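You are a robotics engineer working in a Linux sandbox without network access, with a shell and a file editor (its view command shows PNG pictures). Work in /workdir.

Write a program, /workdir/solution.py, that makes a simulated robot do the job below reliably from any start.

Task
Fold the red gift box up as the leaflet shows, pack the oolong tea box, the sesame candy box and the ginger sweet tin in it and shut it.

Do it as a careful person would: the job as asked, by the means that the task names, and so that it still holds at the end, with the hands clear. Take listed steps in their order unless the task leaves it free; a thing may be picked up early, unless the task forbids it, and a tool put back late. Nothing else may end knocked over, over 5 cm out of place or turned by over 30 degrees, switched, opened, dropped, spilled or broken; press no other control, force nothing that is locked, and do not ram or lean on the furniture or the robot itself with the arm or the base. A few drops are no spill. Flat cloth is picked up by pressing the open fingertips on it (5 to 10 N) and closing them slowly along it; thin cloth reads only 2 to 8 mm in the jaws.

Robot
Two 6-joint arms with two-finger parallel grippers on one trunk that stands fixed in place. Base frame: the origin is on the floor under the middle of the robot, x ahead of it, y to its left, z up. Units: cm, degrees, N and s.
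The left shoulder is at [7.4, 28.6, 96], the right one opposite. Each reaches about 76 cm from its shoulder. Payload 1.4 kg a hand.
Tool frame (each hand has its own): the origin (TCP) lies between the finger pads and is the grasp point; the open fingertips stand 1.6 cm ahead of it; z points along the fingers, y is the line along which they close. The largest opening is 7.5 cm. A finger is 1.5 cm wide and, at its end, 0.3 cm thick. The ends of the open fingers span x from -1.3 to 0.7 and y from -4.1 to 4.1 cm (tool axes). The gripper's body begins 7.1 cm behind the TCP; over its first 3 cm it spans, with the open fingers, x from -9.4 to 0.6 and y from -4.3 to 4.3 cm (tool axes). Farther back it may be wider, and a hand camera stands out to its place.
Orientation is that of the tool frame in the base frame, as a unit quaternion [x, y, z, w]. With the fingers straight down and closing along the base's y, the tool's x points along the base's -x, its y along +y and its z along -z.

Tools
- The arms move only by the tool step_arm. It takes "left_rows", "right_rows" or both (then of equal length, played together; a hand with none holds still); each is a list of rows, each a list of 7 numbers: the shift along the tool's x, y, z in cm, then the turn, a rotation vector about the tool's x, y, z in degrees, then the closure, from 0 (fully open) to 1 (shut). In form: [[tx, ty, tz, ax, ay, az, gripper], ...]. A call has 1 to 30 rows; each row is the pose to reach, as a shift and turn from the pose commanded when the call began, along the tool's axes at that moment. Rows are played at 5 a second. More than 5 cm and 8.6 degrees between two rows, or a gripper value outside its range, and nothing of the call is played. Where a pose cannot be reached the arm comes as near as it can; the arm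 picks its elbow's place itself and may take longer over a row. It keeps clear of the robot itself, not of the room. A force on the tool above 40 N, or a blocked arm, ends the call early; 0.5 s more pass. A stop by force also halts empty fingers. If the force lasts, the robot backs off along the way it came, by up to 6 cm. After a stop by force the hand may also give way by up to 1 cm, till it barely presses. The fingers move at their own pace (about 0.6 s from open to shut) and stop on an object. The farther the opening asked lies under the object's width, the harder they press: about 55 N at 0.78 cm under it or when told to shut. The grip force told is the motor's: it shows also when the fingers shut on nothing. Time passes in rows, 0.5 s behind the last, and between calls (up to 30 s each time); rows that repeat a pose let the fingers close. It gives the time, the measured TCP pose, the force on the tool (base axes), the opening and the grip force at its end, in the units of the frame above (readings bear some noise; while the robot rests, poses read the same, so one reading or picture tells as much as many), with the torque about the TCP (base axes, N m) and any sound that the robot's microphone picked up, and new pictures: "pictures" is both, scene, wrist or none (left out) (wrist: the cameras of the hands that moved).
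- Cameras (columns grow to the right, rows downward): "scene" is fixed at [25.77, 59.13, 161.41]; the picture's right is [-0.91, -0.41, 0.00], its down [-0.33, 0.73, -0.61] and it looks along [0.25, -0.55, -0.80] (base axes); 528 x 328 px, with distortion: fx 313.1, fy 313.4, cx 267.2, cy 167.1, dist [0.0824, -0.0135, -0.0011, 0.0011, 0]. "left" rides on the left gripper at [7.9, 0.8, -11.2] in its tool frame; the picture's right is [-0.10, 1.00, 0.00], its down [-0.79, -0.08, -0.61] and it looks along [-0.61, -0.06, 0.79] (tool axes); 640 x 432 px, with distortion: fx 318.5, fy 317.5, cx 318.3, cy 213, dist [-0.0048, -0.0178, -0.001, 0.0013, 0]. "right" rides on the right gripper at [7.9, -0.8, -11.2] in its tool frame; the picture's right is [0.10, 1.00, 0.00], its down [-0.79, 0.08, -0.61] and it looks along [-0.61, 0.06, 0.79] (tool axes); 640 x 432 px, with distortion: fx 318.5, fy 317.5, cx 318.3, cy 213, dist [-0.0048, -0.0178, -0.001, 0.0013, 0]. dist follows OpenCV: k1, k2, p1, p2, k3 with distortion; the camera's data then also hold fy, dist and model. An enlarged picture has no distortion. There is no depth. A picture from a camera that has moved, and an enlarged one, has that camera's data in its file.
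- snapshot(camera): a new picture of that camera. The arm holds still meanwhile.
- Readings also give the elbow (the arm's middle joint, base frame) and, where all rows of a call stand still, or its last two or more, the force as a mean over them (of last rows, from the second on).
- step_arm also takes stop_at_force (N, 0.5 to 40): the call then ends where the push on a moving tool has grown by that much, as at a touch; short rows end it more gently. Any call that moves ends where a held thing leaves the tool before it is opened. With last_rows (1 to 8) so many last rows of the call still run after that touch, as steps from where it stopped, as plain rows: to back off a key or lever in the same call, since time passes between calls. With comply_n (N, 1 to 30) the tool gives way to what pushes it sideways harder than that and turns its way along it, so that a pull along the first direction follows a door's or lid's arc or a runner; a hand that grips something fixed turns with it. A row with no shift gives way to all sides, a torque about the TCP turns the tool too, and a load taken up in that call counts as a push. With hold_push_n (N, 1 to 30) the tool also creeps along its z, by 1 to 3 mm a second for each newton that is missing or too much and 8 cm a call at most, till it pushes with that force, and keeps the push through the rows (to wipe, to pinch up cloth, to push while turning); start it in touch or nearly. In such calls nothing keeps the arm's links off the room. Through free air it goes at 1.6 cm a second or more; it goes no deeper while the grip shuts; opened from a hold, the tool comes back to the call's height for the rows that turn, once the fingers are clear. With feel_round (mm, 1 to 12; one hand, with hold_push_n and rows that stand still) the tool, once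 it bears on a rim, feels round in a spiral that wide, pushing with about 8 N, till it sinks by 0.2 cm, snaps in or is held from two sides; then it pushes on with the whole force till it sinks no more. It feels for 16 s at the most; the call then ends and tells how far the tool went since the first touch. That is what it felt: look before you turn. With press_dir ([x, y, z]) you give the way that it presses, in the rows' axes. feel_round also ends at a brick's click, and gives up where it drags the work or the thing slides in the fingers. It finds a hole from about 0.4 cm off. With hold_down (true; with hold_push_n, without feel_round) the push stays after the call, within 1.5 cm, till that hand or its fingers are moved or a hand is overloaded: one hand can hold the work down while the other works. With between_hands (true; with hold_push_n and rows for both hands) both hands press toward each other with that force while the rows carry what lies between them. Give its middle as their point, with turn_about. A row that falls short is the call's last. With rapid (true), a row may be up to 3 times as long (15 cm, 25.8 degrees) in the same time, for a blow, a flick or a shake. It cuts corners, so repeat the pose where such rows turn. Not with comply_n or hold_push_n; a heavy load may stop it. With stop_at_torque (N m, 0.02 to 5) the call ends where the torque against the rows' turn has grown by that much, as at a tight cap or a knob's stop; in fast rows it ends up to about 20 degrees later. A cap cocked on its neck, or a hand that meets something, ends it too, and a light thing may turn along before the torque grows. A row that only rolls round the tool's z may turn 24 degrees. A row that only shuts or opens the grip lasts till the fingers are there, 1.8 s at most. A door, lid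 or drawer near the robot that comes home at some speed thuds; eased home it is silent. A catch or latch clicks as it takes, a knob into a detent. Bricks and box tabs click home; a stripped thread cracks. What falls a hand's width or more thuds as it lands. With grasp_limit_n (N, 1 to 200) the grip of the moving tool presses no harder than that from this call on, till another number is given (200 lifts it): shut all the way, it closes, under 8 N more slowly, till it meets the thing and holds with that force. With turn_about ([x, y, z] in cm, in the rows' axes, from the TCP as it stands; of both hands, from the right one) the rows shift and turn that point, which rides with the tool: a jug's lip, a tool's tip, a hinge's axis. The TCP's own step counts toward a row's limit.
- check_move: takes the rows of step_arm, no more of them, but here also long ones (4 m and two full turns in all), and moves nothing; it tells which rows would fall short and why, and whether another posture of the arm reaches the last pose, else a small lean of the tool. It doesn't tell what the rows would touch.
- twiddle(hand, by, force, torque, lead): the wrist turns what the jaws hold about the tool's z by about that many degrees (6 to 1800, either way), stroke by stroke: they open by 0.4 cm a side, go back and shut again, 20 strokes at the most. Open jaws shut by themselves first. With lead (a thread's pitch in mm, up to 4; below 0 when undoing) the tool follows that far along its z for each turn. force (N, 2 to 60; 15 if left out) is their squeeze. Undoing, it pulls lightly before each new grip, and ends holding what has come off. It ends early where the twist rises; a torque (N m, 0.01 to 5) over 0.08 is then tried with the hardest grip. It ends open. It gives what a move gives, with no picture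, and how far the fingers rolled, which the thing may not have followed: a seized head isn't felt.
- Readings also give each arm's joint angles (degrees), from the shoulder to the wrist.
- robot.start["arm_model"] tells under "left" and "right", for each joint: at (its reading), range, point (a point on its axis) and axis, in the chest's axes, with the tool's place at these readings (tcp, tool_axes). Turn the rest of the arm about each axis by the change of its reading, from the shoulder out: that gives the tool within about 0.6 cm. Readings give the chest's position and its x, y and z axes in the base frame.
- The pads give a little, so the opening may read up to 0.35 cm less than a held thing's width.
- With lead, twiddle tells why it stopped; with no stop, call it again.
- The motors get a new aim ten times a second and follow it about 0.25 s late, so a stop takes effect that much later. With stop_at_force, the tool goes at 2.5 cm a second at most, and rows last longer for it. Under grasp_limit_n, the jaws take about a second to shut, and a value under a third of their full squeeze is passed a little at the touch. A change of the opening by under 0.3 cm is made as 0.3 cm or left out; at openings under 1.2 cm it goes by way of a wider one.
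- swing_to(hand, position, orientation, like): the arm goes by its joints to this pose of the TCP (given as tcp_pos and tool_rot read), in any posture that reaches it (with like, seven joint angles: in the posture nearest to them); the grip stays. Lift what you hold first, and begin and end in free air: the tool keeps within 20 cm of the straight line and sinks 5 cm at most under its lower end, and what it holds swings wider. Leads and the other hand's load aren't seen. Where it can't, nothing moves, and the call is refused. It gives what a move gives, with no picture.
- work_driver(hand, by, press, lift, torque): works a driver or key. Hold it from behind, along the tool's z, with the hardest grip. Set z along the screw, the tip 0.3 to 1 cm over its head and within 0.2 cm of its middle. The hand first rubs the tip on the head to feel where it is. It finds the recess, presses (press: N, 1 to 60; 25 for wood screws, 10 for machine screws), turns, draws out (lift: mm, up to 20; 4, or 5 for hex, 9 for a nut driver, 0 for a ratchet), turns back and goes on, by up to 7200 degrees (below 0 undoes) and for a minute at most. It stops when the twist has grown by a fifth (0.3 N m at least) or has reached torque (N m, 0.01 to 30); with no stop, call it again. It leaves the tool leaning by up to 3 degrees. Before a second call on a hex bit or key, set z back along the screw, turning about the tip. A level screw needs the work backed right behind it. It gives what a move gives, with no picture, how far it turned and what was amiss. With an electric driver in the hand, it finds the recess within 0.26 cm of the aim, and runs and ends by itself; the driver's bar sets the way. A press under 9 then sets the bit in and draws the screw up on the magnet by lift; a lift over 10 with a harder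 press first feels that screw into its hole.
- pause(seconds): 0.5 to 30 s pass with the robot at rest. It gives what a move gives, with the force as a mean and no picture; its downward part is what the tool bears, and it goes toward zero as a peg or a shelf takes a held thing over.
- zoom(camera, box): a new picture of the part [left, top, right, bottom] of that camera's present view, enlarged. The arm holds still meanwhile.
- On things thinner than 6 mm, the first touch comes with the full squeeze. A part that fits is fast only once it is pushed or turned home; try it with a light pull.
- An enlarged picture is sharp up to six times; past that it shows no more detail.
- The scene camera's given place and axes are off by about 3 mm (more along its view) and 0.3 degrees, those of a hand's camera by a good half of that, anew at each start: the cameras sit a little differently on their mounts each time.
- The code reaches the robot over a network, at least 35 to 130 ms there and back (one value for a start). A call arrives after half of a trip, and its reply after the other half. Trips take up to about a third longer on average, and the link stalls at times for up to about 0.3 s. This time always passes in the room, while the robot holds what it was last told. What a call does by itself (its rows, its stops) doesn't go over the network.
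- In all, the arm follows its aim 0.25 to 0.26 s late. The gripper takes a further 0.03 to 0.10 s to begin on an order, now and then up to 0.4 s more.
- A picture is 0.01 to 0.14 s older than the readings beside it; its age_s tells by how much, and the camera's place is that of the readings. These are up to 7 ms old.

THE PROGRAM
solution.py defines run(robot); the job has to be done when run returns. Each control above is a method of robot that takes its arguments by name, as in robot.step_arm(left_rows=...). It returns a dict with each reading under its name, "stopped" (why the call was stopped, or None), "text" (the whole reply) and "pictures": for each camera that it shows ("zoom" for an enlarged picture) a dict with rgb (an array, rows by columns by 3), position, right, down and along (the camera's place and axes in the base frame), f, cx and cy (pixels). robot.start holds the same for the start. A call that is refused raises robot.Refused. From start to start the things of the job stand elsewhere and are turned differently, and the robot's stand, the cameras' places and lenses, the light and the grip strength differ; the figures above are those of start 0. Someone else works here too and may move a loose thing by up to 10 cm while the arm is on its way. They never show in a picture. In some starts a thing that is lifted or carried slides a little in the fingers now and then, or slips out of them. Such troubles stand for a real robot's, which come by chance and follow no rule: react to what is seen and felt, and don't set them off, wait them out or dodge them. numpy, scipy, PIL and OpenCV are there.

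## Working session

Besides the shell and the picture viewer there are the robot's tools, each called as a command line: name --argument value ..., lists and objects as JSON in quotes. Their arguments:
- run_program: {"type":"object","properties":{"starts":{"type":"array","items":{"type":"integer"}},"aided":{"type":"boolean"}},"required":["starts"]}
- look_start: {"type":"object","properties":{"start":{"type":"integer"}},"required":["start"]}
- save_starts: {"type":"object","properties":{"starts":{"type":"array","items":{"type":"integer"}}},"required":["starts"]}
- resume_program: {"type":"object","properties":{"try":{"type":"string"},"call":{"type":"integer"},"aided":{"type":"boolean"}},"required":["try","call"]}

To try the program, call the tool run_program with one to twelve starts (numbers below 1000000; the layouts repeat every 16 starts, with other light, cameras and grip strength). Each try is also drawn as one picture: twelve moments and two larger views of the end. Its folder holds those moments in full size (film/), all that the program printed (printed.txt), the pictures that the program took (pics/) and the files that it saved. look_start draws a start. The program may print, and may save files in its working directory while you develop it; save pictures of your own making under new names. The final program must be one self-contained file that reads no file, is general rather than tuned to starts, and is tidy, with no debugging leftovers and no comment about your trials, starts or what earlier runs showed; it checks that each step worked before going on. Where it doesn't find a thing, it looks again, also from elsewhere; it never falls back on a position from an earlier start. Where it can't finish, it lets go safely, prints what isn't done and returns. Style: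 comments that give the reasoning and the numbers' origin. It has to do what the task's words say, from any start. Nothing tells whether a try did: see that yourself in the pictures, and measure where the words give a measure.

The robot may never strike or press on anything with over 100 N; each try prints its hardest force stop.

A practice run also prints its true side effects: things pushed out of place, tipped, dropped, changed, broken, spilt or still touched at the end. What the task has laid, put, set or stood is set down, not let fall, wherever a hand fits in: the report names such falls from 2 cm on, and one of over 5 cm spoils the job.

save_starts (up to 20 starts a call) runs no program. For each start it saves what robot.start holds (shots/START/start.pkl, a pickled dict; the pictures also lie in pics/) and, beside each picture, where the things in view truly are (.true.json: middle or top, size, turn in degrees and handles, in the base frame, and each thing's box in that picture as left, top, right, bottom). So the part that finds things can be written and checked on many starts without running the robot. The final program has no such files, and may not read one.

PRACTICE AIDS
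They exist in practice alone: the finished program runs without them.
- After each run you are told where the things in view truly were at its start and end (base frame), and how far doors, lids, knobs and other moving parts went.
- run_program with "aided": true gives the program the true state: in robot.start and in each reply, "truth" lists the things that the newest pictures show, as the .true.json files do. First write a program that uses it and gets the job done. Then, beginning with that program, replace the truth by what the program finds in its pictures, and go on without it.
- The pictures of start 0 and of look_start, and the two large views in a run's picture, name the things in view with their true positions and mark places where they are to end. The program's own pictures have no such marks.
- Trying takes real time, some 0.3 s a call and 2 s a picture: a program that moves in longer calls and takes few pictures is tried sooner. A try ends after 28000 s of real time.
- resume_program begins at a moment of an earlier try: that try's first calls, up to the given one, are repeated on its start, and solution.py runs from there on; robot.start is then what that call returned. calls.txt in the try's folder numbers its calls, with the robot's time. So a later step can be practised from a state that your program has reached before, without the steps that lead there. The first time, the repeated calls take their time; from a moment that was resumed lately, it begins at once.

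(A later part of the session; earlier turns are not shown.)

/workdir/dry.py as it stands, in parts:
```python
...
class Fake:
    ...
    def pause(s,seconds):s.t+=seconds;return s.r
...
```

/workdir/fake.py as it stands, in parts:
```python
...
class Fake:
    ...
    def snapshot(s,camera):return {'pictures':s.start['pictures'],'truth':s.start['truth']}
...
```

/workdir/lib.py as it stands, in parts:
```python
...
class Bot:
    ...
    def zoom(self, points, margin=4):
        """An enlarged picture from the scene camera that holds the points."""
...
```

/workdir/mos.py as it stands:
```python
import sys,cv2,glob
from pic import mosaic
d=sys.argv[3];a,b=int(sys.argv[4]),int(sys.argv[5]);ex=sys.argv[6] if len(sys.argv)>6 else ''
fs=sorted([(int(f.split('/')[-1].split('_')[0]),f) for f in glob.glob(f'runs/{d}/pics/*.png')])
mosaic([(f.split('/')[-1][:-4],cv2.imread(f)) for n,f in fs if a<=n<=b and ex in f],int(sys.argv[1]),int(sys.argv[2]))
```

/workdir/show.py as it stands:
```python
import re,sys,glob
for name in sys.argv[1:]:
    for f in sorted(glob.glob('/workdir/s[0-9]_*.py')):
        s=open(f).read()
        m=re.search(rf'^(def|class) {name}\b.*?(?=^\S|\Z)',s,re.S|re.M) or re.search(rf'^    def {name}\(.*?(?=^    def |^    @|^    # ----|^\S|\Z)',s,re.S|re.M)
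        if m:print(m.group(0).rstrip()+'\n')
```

View /workdir/v.png

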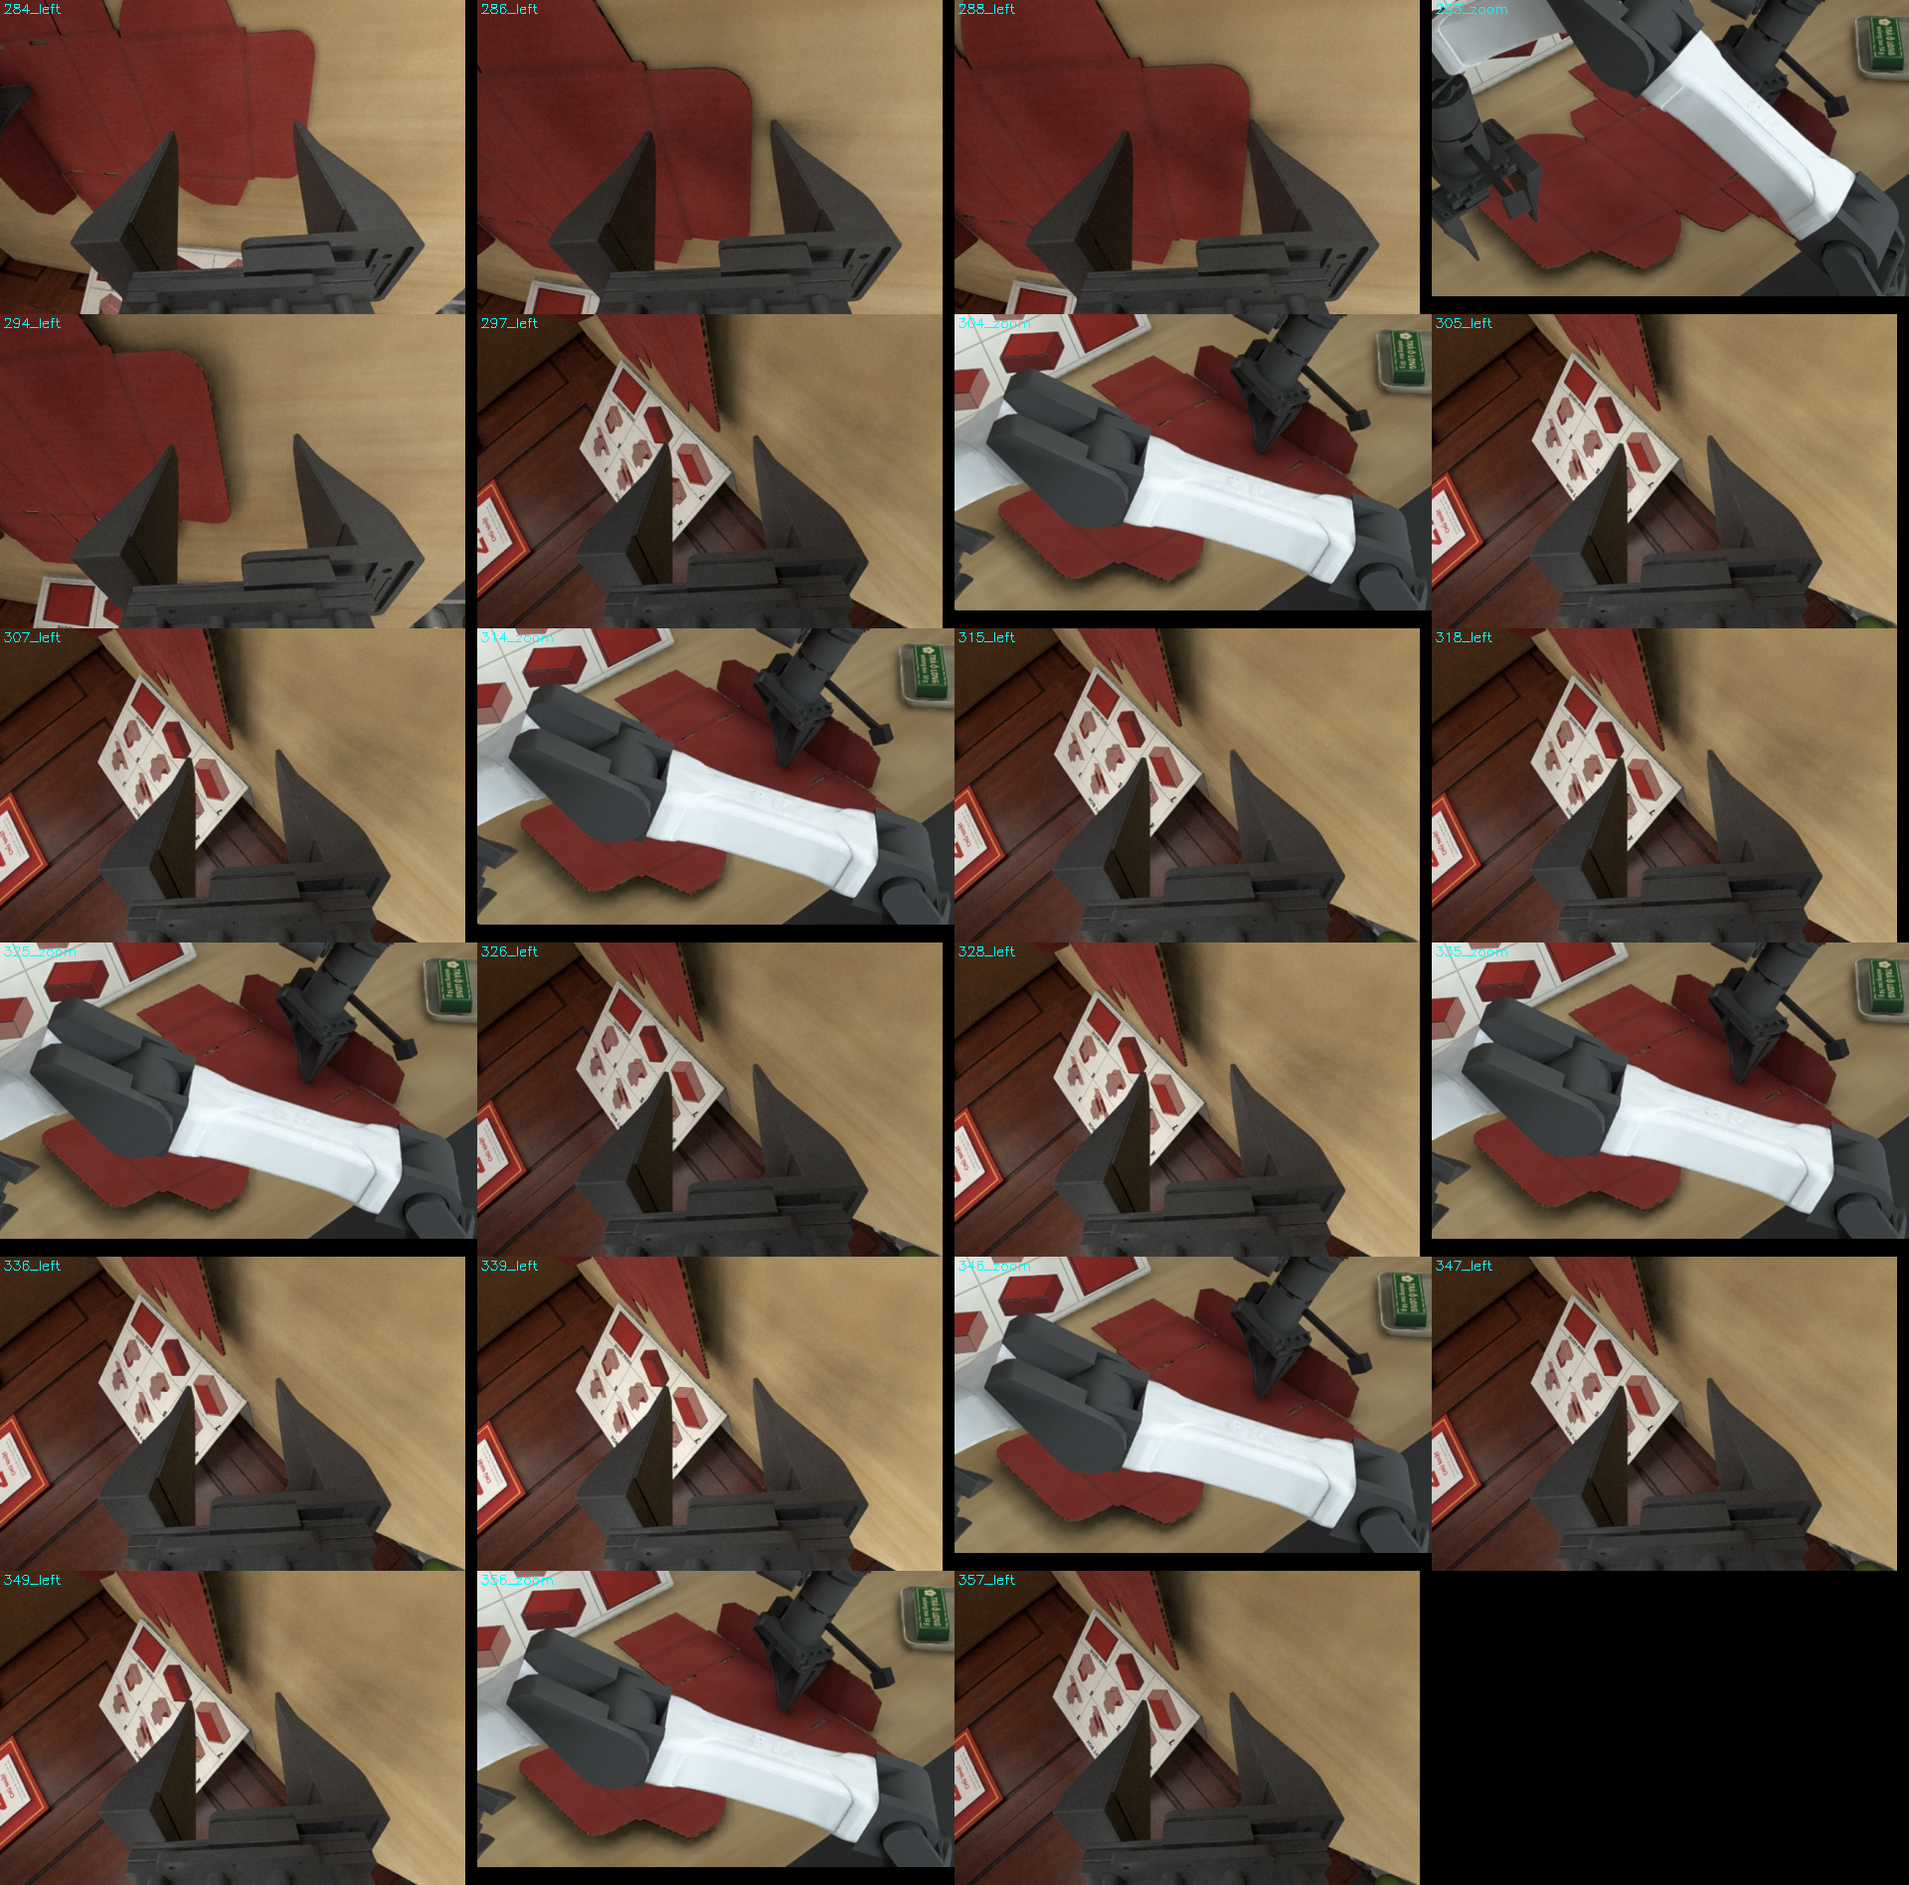

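```bash
cd /workdir && python3 show.py pinch track on_page finger relax; grep -n "pinch(" solution.py; head -3 runs/101_start231/calls.txt; cat runs/101_start231/pics/297_left.json | head -c 600; ls runs/101_start231/film; grep -h -i "pinch" runs/099_start207/log.txt | head -8 | cut -c1-220
```

```text
    def pinch(self, hand, goal, force=45):
        """Shut the jaws, which may be half a second late; tells whether there is card between them."""
        for _ in range(4):
            self.move(hand, goal, goal, grasp_limit_n=force)
            if self.now[hand + '_gripper_force'] > 20 or self.width(hand) < .3:
                break
        return self.width(hand) > .08

    def pinch(outer, bend, closure=1, back=0):
        R = aimed(90 + 90 * s, 90 - outer - bend, 270) @ rot_y(-30)
        place = b.box.point(hinges[2], (s * 22.6, -1, 0), dict(zip(hinges, (outer, 0, bend))))
        return b.at(place, R, closure, vec(0, 0, back))

    b.approach(hand, lambda: pinch(*start, .4, 6))
    b.track(hand, pinch(*start, .4, 4), pinch(*start, .4), speed=1.5)
    if b.pinch(hand, pinch(*start)):
        b.track(hand, *[pinch(*angles) for angles in np.linspace(start, (80, 28), 9)[1:]], speed=1.5)
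        b.wait(15)
        b.relax(hand)
        start = 42, 52
        b.move(hand, pinch(62, 40), pinch(*start), speed=1.5)
    b.move(hand, *[pinch(*start, .4)] * 3, pinch(*start, .4, 6), speed=2)
    b.see(hand, guess=dict(zip(hinges, ((start[0], 20), (5, 5), (start[1], 15)))))

    def track(self, hand, *goals, free=None, **options):
        """Go from goal to goal and trim away what lag is left, but for that along `free`.

        The wrist gives up to 0.65 cm for each newton, so a pushing tip would leave its path.
        """
        weight, limit = vec(1, 1, 1, .35, .35, .35), vec(2.5, 2.5, 2.5, 9, 9, 5)
        for goal in goals:
            self.move(hand, goal, **options)
            p, R = self.pose(hand)
            lag = np.r_[goal.p - p, to_vector(goal.R @ R.T)]
            if free is not None:
                n = goal.force / np.linalg.norm(goal.force) if free is True else self.box.R @ free
                lag[:3] -= n * (n @ (goal.p + goal.R @ TIP - p - R @ TIP))
            J = weight[:, None] * self.arm[hand].jacobian(self.joints(hand))
            step = J.T @ np.linalg.solve(J @ J.T + .002 * np.eye(6), weight * lag)
            self.trim[hand] = np.clip(self.trim[hand] + .7 * step, -limit, limit)

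def on_page(b, angle, radius, closure=1, pull=0, lift=0):
    """The left hand's pinch on the tuck flap, in polar terms about the back wall's crease."""
    R = rot_x(max(angle + 4, 34) - 90) @ rot_y(-ramp(angle, (5, 35), (80, 30))) @ DOWN
    return b.at(vec(-4, DEPTH + radius * cos(angle), HALF_CARD + radius * sin(angle)), R, closure, np.zeros(3),
                rot_x(angle) @ (0, pull, lift))

def finger(R, toward, closure=0):
    """Tool-frame tip of the finger whose pad faces the direction `toward`."""
    return vec(0, -np.sign(R[:, 1] @ toward) * (JAWS / 2 * (1 - closure) + .05), TIP[2])

    def relax(self, hand):
        self.trim[hand] = np.zeros(6)

955:    def pinch(self, hand, goal, force=45):
1691:    if b.pinch('left', on_page(b, start, radius, 1), 40):
2105:    def pinch(outer, bend, closure=1, back=0):
2110:    b.approach(hand, lambda: pinch(*start, .4, 6))
2111:    b.track(hand, pinch(*start, .4, 4), pinch(*start, .4), speed=1.5)
2112:    if b.pinch(hand, pinch(*start)):
2113:        b.track(hand, *[pinch(*angles) for angles in np.linspace(start, (80, 28), 9)[1:]], speed=1.5)
2117:        b.move(hand, pinch(62, 40), pinch(*start), speed=1.5)
2118:    b.move(hand, *[pinch(*start, .4)] * 3, pinch(*start, .4, 6), speed=2)
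2283:    if b.pinch('left', on_tuck(b, lid, tuck)):
1 3.7 s step_arm
2 5.0 s step_arm
3 5.1 s snapshot
{"position": [33.18, 54.0, 82.08], "right": [0.1241, 0.6515, -0.7485], "down": [0.2749, 0.7022, 0.6568], "along": [0.9534, -0.2872, -0.0919], "f": 318.5, "cx": 318.3, "cy": 213.0, "fy": 317.5, "dist": [-0.0048, -0.0178, -0.001, 0.0013, 0], "model": "radial", "age_s": 0.024}00_0s.png
01_19s.png
02_38s.png
03_64s.png
04_85s.png
05_107s.png
06_130s.png
07_157s.png
08_194s.png
09_272s.png
10_360s.png
11_440s.png
 166  269.1     go pinch:957 l tip [-3.2 28.7  4.8] goal [-3.1 29.   4.5] F [-2.   0.7  1.4] w 0.23 g 32
 613  992.2     go pinch:957 l tip [-3.  12.2 21.1] goal [-3.1 12.4 21.2] F [-0.6  3.3  4.6] w 0.75 g 6
 614  993.2     go pinch:957 l tip [-3.  11.9 21. ] goal [-3.1 12.4 21.2] F [-0.2 -1.2  1.5] w 0.23 g 54
```

```bash
cd /workdir && cat > solution.py <<'E'
def run(robot):
    def tell(r):
        print({k: r.get(k) for k in ('t', 'left_tcp_pos', 'left_tool_rot', 'left_width', 'left_gripper_force', 'left_force', 'stopped')})
    tell(robot.start)
    print(robot.start['text'][:600])
    robot.snapshot(camera='left')
    for _ in range(3):
        tell(robot.pause(seconds=.5))
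    robot.zoom(camera='left', box=[220, 120, 420, 260])
E
```

```text
(no output)
```

resume_program --try "101_start231" --call 268

```text
start 231: the program ran to its end; ended at 371 s after 5 calls; force stops 1, the hardest at 40 N; side effects: gift box is still touched; gift box front is still touched; picture: runs/102_start231/film.png
truly, at the start (base frame, cm): red gift box middle [42.9, 9.0, 74.1], turned -133.0 degrees; oolong tea box middle [44.4, -20.3, 75.5], turned 133.0 degrees; red gift box inside top [43.1, 8.8, 74.3], turned -133.0 degrees; sesame candy box middle [38.8, -25.5, 75.3], turned 133.0 degrees; ginger sweet tin middle [33.2, -30.9, 75.3], turned 133.0 degrees; gift tray middle [38.8, -25.5, 74.7], turned 133.0 degrees; red gift box right front ear middle [27.0, 6.2, 74.1], turned to -0.0 degrees (shut 90.0, open 0.0); red gift box right outer wall middle [33.5, -1.0, 74.1], turned to 0.0 degrees (shut 90.0, open 0.0); red gift box right wall top middle [30.9, -3.8, 74.1], turned to 0.0 degrees (shut 90.0, open 0.0); red gift box front wall middle [35.7, 15.7, 74.1], turned to 0.0 degrees (shut 90.0, open 0.0); red gift box right inner wall middle [28.4, -6.4, 74.1], turned to 0.0 degrees (shut 90.0, open 0.0); red gift box right lid wing middle [49.1, -12.9, 74.1], turned to 0.0 degrees (shut 90.0, open 0.0); red gift box right back ear middle [41.1, -7.0, 74.1], turned to 0.0 degrees (shut 90.0, open 0.0); red gift box back wall middle [50.0, 2.3, 74.1], turned to -0.0 degrees (shut 90.0, open 0.0); red gift box left front ear middle [44.6, 25.0, 74.1], turned to -0.0 degrees (shut 90.0, open 0.0); red gift box lid middle [57.1, -4.2, 74.1], turned to 0.0 degrees (shut 90.0, open 0.0)
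truly, at the end (base frame, cm): red gift box middle [48.6, 12.7, 74.2], turned -1.0 degrees; oolong tea box middle [44.4, -20.3, 75.5], turned 133.0 degrees; sesame candy box middle [38.8, -25.5, 75.3], turned 133.0 degrees; ginger sweet tin middle [33.2, -30.9, 75.3], turned 133.0 degrees; red gift box tuck flap middle [48.9, 41.3, 75.8], turned to 0.5 degrees (shut 90.0, open 0.0); red gift box front wall middle [48.5, 5.2, 77.3], turned to 71.3 degrees (shut 90.0, open 0.0); red gift box left outer wall middle [34.8, 12.9, 74.2], turned to 0.0 degrees (shut 90.0, open 0.0); red gift box left front ear middle [35.6, 5.2, 77.2], turned to -4.8 degrees (shut 90.0, open 0.0); red gift box back wall middle [48.7, 22.5, 74.2], turned to -0.0 degrees (shut 90.0, open 0.0); red gift box lid middle [48.8, 32.1, 74.8], turned to 6.1 degrees (shut 90.0, open 0.0); red gift box left back ear middle [35.8, 22.5, 74.2], turned to 0.1 degrees (shut 90.0, open 0.0); red gift box left lid wing middle [37.0, 32.3, 74.8], turned to 0.0 degrees (shut 90.0, open 0.0); red gift box right front ear middle [61.3, 4.9, 77.2], turned to -4.8 degrees (shut 90.0, open 0.0); red gift box right outer wall middle [62.3, 12.6, 74.2], turned to 0.0 degrees (shut 90.0, open 0.0); red gift box right lid wing middle [60.5, 32.1, 74.8], turned to 0.2 degrees (shut 90.0, open 0.0); red gift box right back ear middle [61.5, 22.2, 74.2], turned to 0.0 degrees (shut 90.0, open 0.0)
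truly, parts that move: red gift box right front ear turns from 90 (shut) to 0 (open) degrees: -0 at the start, -16.4 to 0.1 on the way, -4.8 at the end; red gift box right outer wall turns from 90 (shut) to 0 (open) degrees: 0 at the start, 0 to 0.6 on the way, 0 at the end; red gift box right wall top turns from 90 (shut) to 0 (open) degrees: 0 at the start, 0 to 0.1 on the way, -0 at the end; red gift box front wall turns from 90 (shut) to 0 (open) degrees: 0 at the start, 0 to 142.4 on the way, 71.3 at the end; red gift box right inner wall turns from 90 (shut) to 0 (open) degrees: 0 at the start, 0 to 0.1 on the way, 0 at the end; red gift box right lid wing turns from 90 (shut) to 0 (open) degrees: 0 at the start, 0 to 0.2 on the way, 0.2 at the end; red gift box right back ear turns from 90 (shut) to 0 (open) degrees: 0 at the start, 0 to 0 on the way, 0 at the end; red gift box back wall turns from 90 (shut) to 0 (open) degrees: -0 at the start, -0 to 13.7 on the way, -0 at the end
{'t': 367.0, 'left_tcp_pos': [46.26, 44.48, 80.24], 'left_tool_rot': [-0.115, 0.845, -0.441, 0.279], 'left_width': 0.0, 'left_gripper_force': 0.0, 'left_force': [0.4, -0.9, -1.6], 'stopped': None}
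t: 367.0
left_tcp_pos: [46.26, 44.48, 80.24]
left_tool_rot: [-0.115, 0.845, -0.441, 0.279]
left_force: [0.4, -0.9, -1.6]
left_mean force: [-0.17, -0.31, -0.34]
left_torque: [0.02, -0.01, 0.06]
left_width: 0.0
left_gripper_force: 0.0
left_joint angles: [-39.0, 54.0, 0.0, 85.4, 38.4, 27.1, -22.1]
left_elbow: [24.2, 44.69, 111.5]
right_tcp_pos: [43.7, 10.98, 75.97]
right_tool_rot: [-0.055, 0.967, 0.194, 0.158]
right_force: [0.9, 0.0, 0.9]
right_mean force: [0.77, -0.17, 1.18]
right_torque: [-0.02, 0.08, 0.02]
right_width: 0.0
right_gripper_force: 0.1
right_joint angles: [43.0, 58.9, 0.0, 71.1, 21
{'t': 368.2, 'left_tcp_pos': [46.26, 44.48, 80.24], 'left_tool_rot': [-0.115, 0.845, -0.441, 0.279], 'left_width': 0.0, 'left_gripper_force': 0.0, 'left_force': [0.4, 0.2, 0.7], 'stopped': None}
{'t': 369.4, 'left_tcp_pos': [46.26, 44.48, 80.24], 'left_tool_rot': [-0.115, 0.845, -0.441, 0.279], 'left_width': 0.0, 'left_gripper_force': 0.0, 'left_force': [0.2, 0.0, -0.5], 'stopped': None}
{'t': 370.5, 'left_tcp_pos': [46.27, 44.48, 80.25], 'left_tool_rot': [-0.115, 0.845, -0.441, 0.279], 'left_width': 0.0, 'left_gripper_force': 0.0, 'left_force': [-0.7, -0.2, -0.5], 'stopped': None}
```

```bash
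cd /workdir && cp old/solution_101.py solution.py && d=$(ls -d runs/102* | head -1) && ls $d/pics && python3 mos.py 2 640 $(basename $d) 1 999
```

```text
309_left.json
309_left.png
313_zoom.json
313_zoom.png
```

View /workdir/v.png

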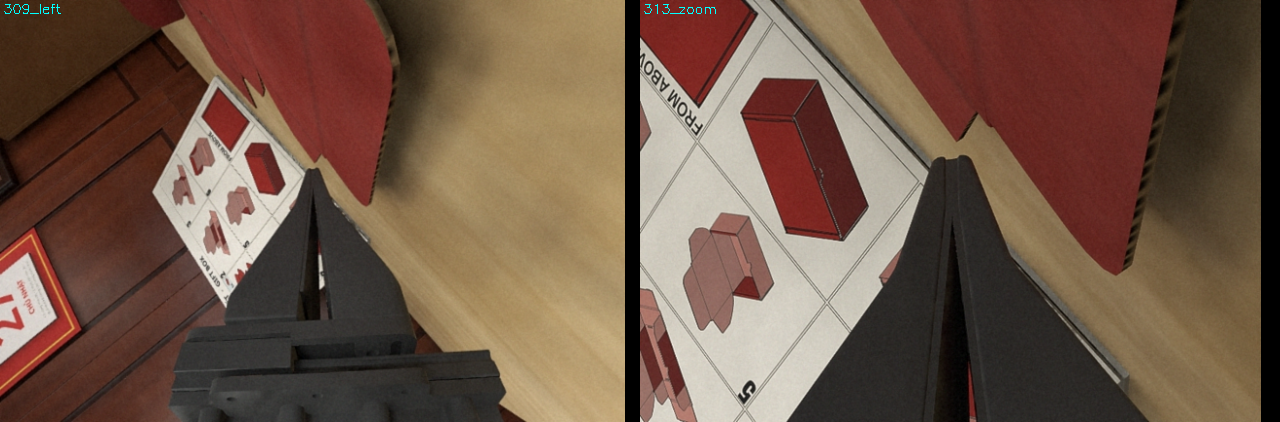

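```bash
cd /workdir && cmp solution.py runs/101_start257/solution.py && echo "solution.py = the version of run 101"; grep -n -E "open\(|pickle|np\.load|imwrite|imread|truth" solution.py; grep -n "print(" solution.py; for s in 225 231 232 233 234 235 236 241 242 243 257; do echo "$s: $(cut -c1-60 runs/101_start$s/printed.txt)"; done
```

```text
solution.py = the version of run 101
2873:        print('The box is folded, packed and shut.')
2876:        print(f'Giving up: {reason}. Not done: ' + '; '.join(step[0] for step in steps) + '.')
2880:            print('The hands could not be drawn back all the way.')
225: The box is folded, packed and shut.
231: Giving up: the lid cannot be lifted. Not done: raise the bac
232: The box is folded, packed and shut.
233: The box is folded, packed and shut.
234: The box is folded, packed and shut.
235: The box is folded, packed and shut.
236: The box is folded, packed and shut.
241: The box is folded, packed and shut.
242: The box is folded, packed and shut.
243: The box is folded, packed and shut.
257: The box is folded, packed and shut.
```

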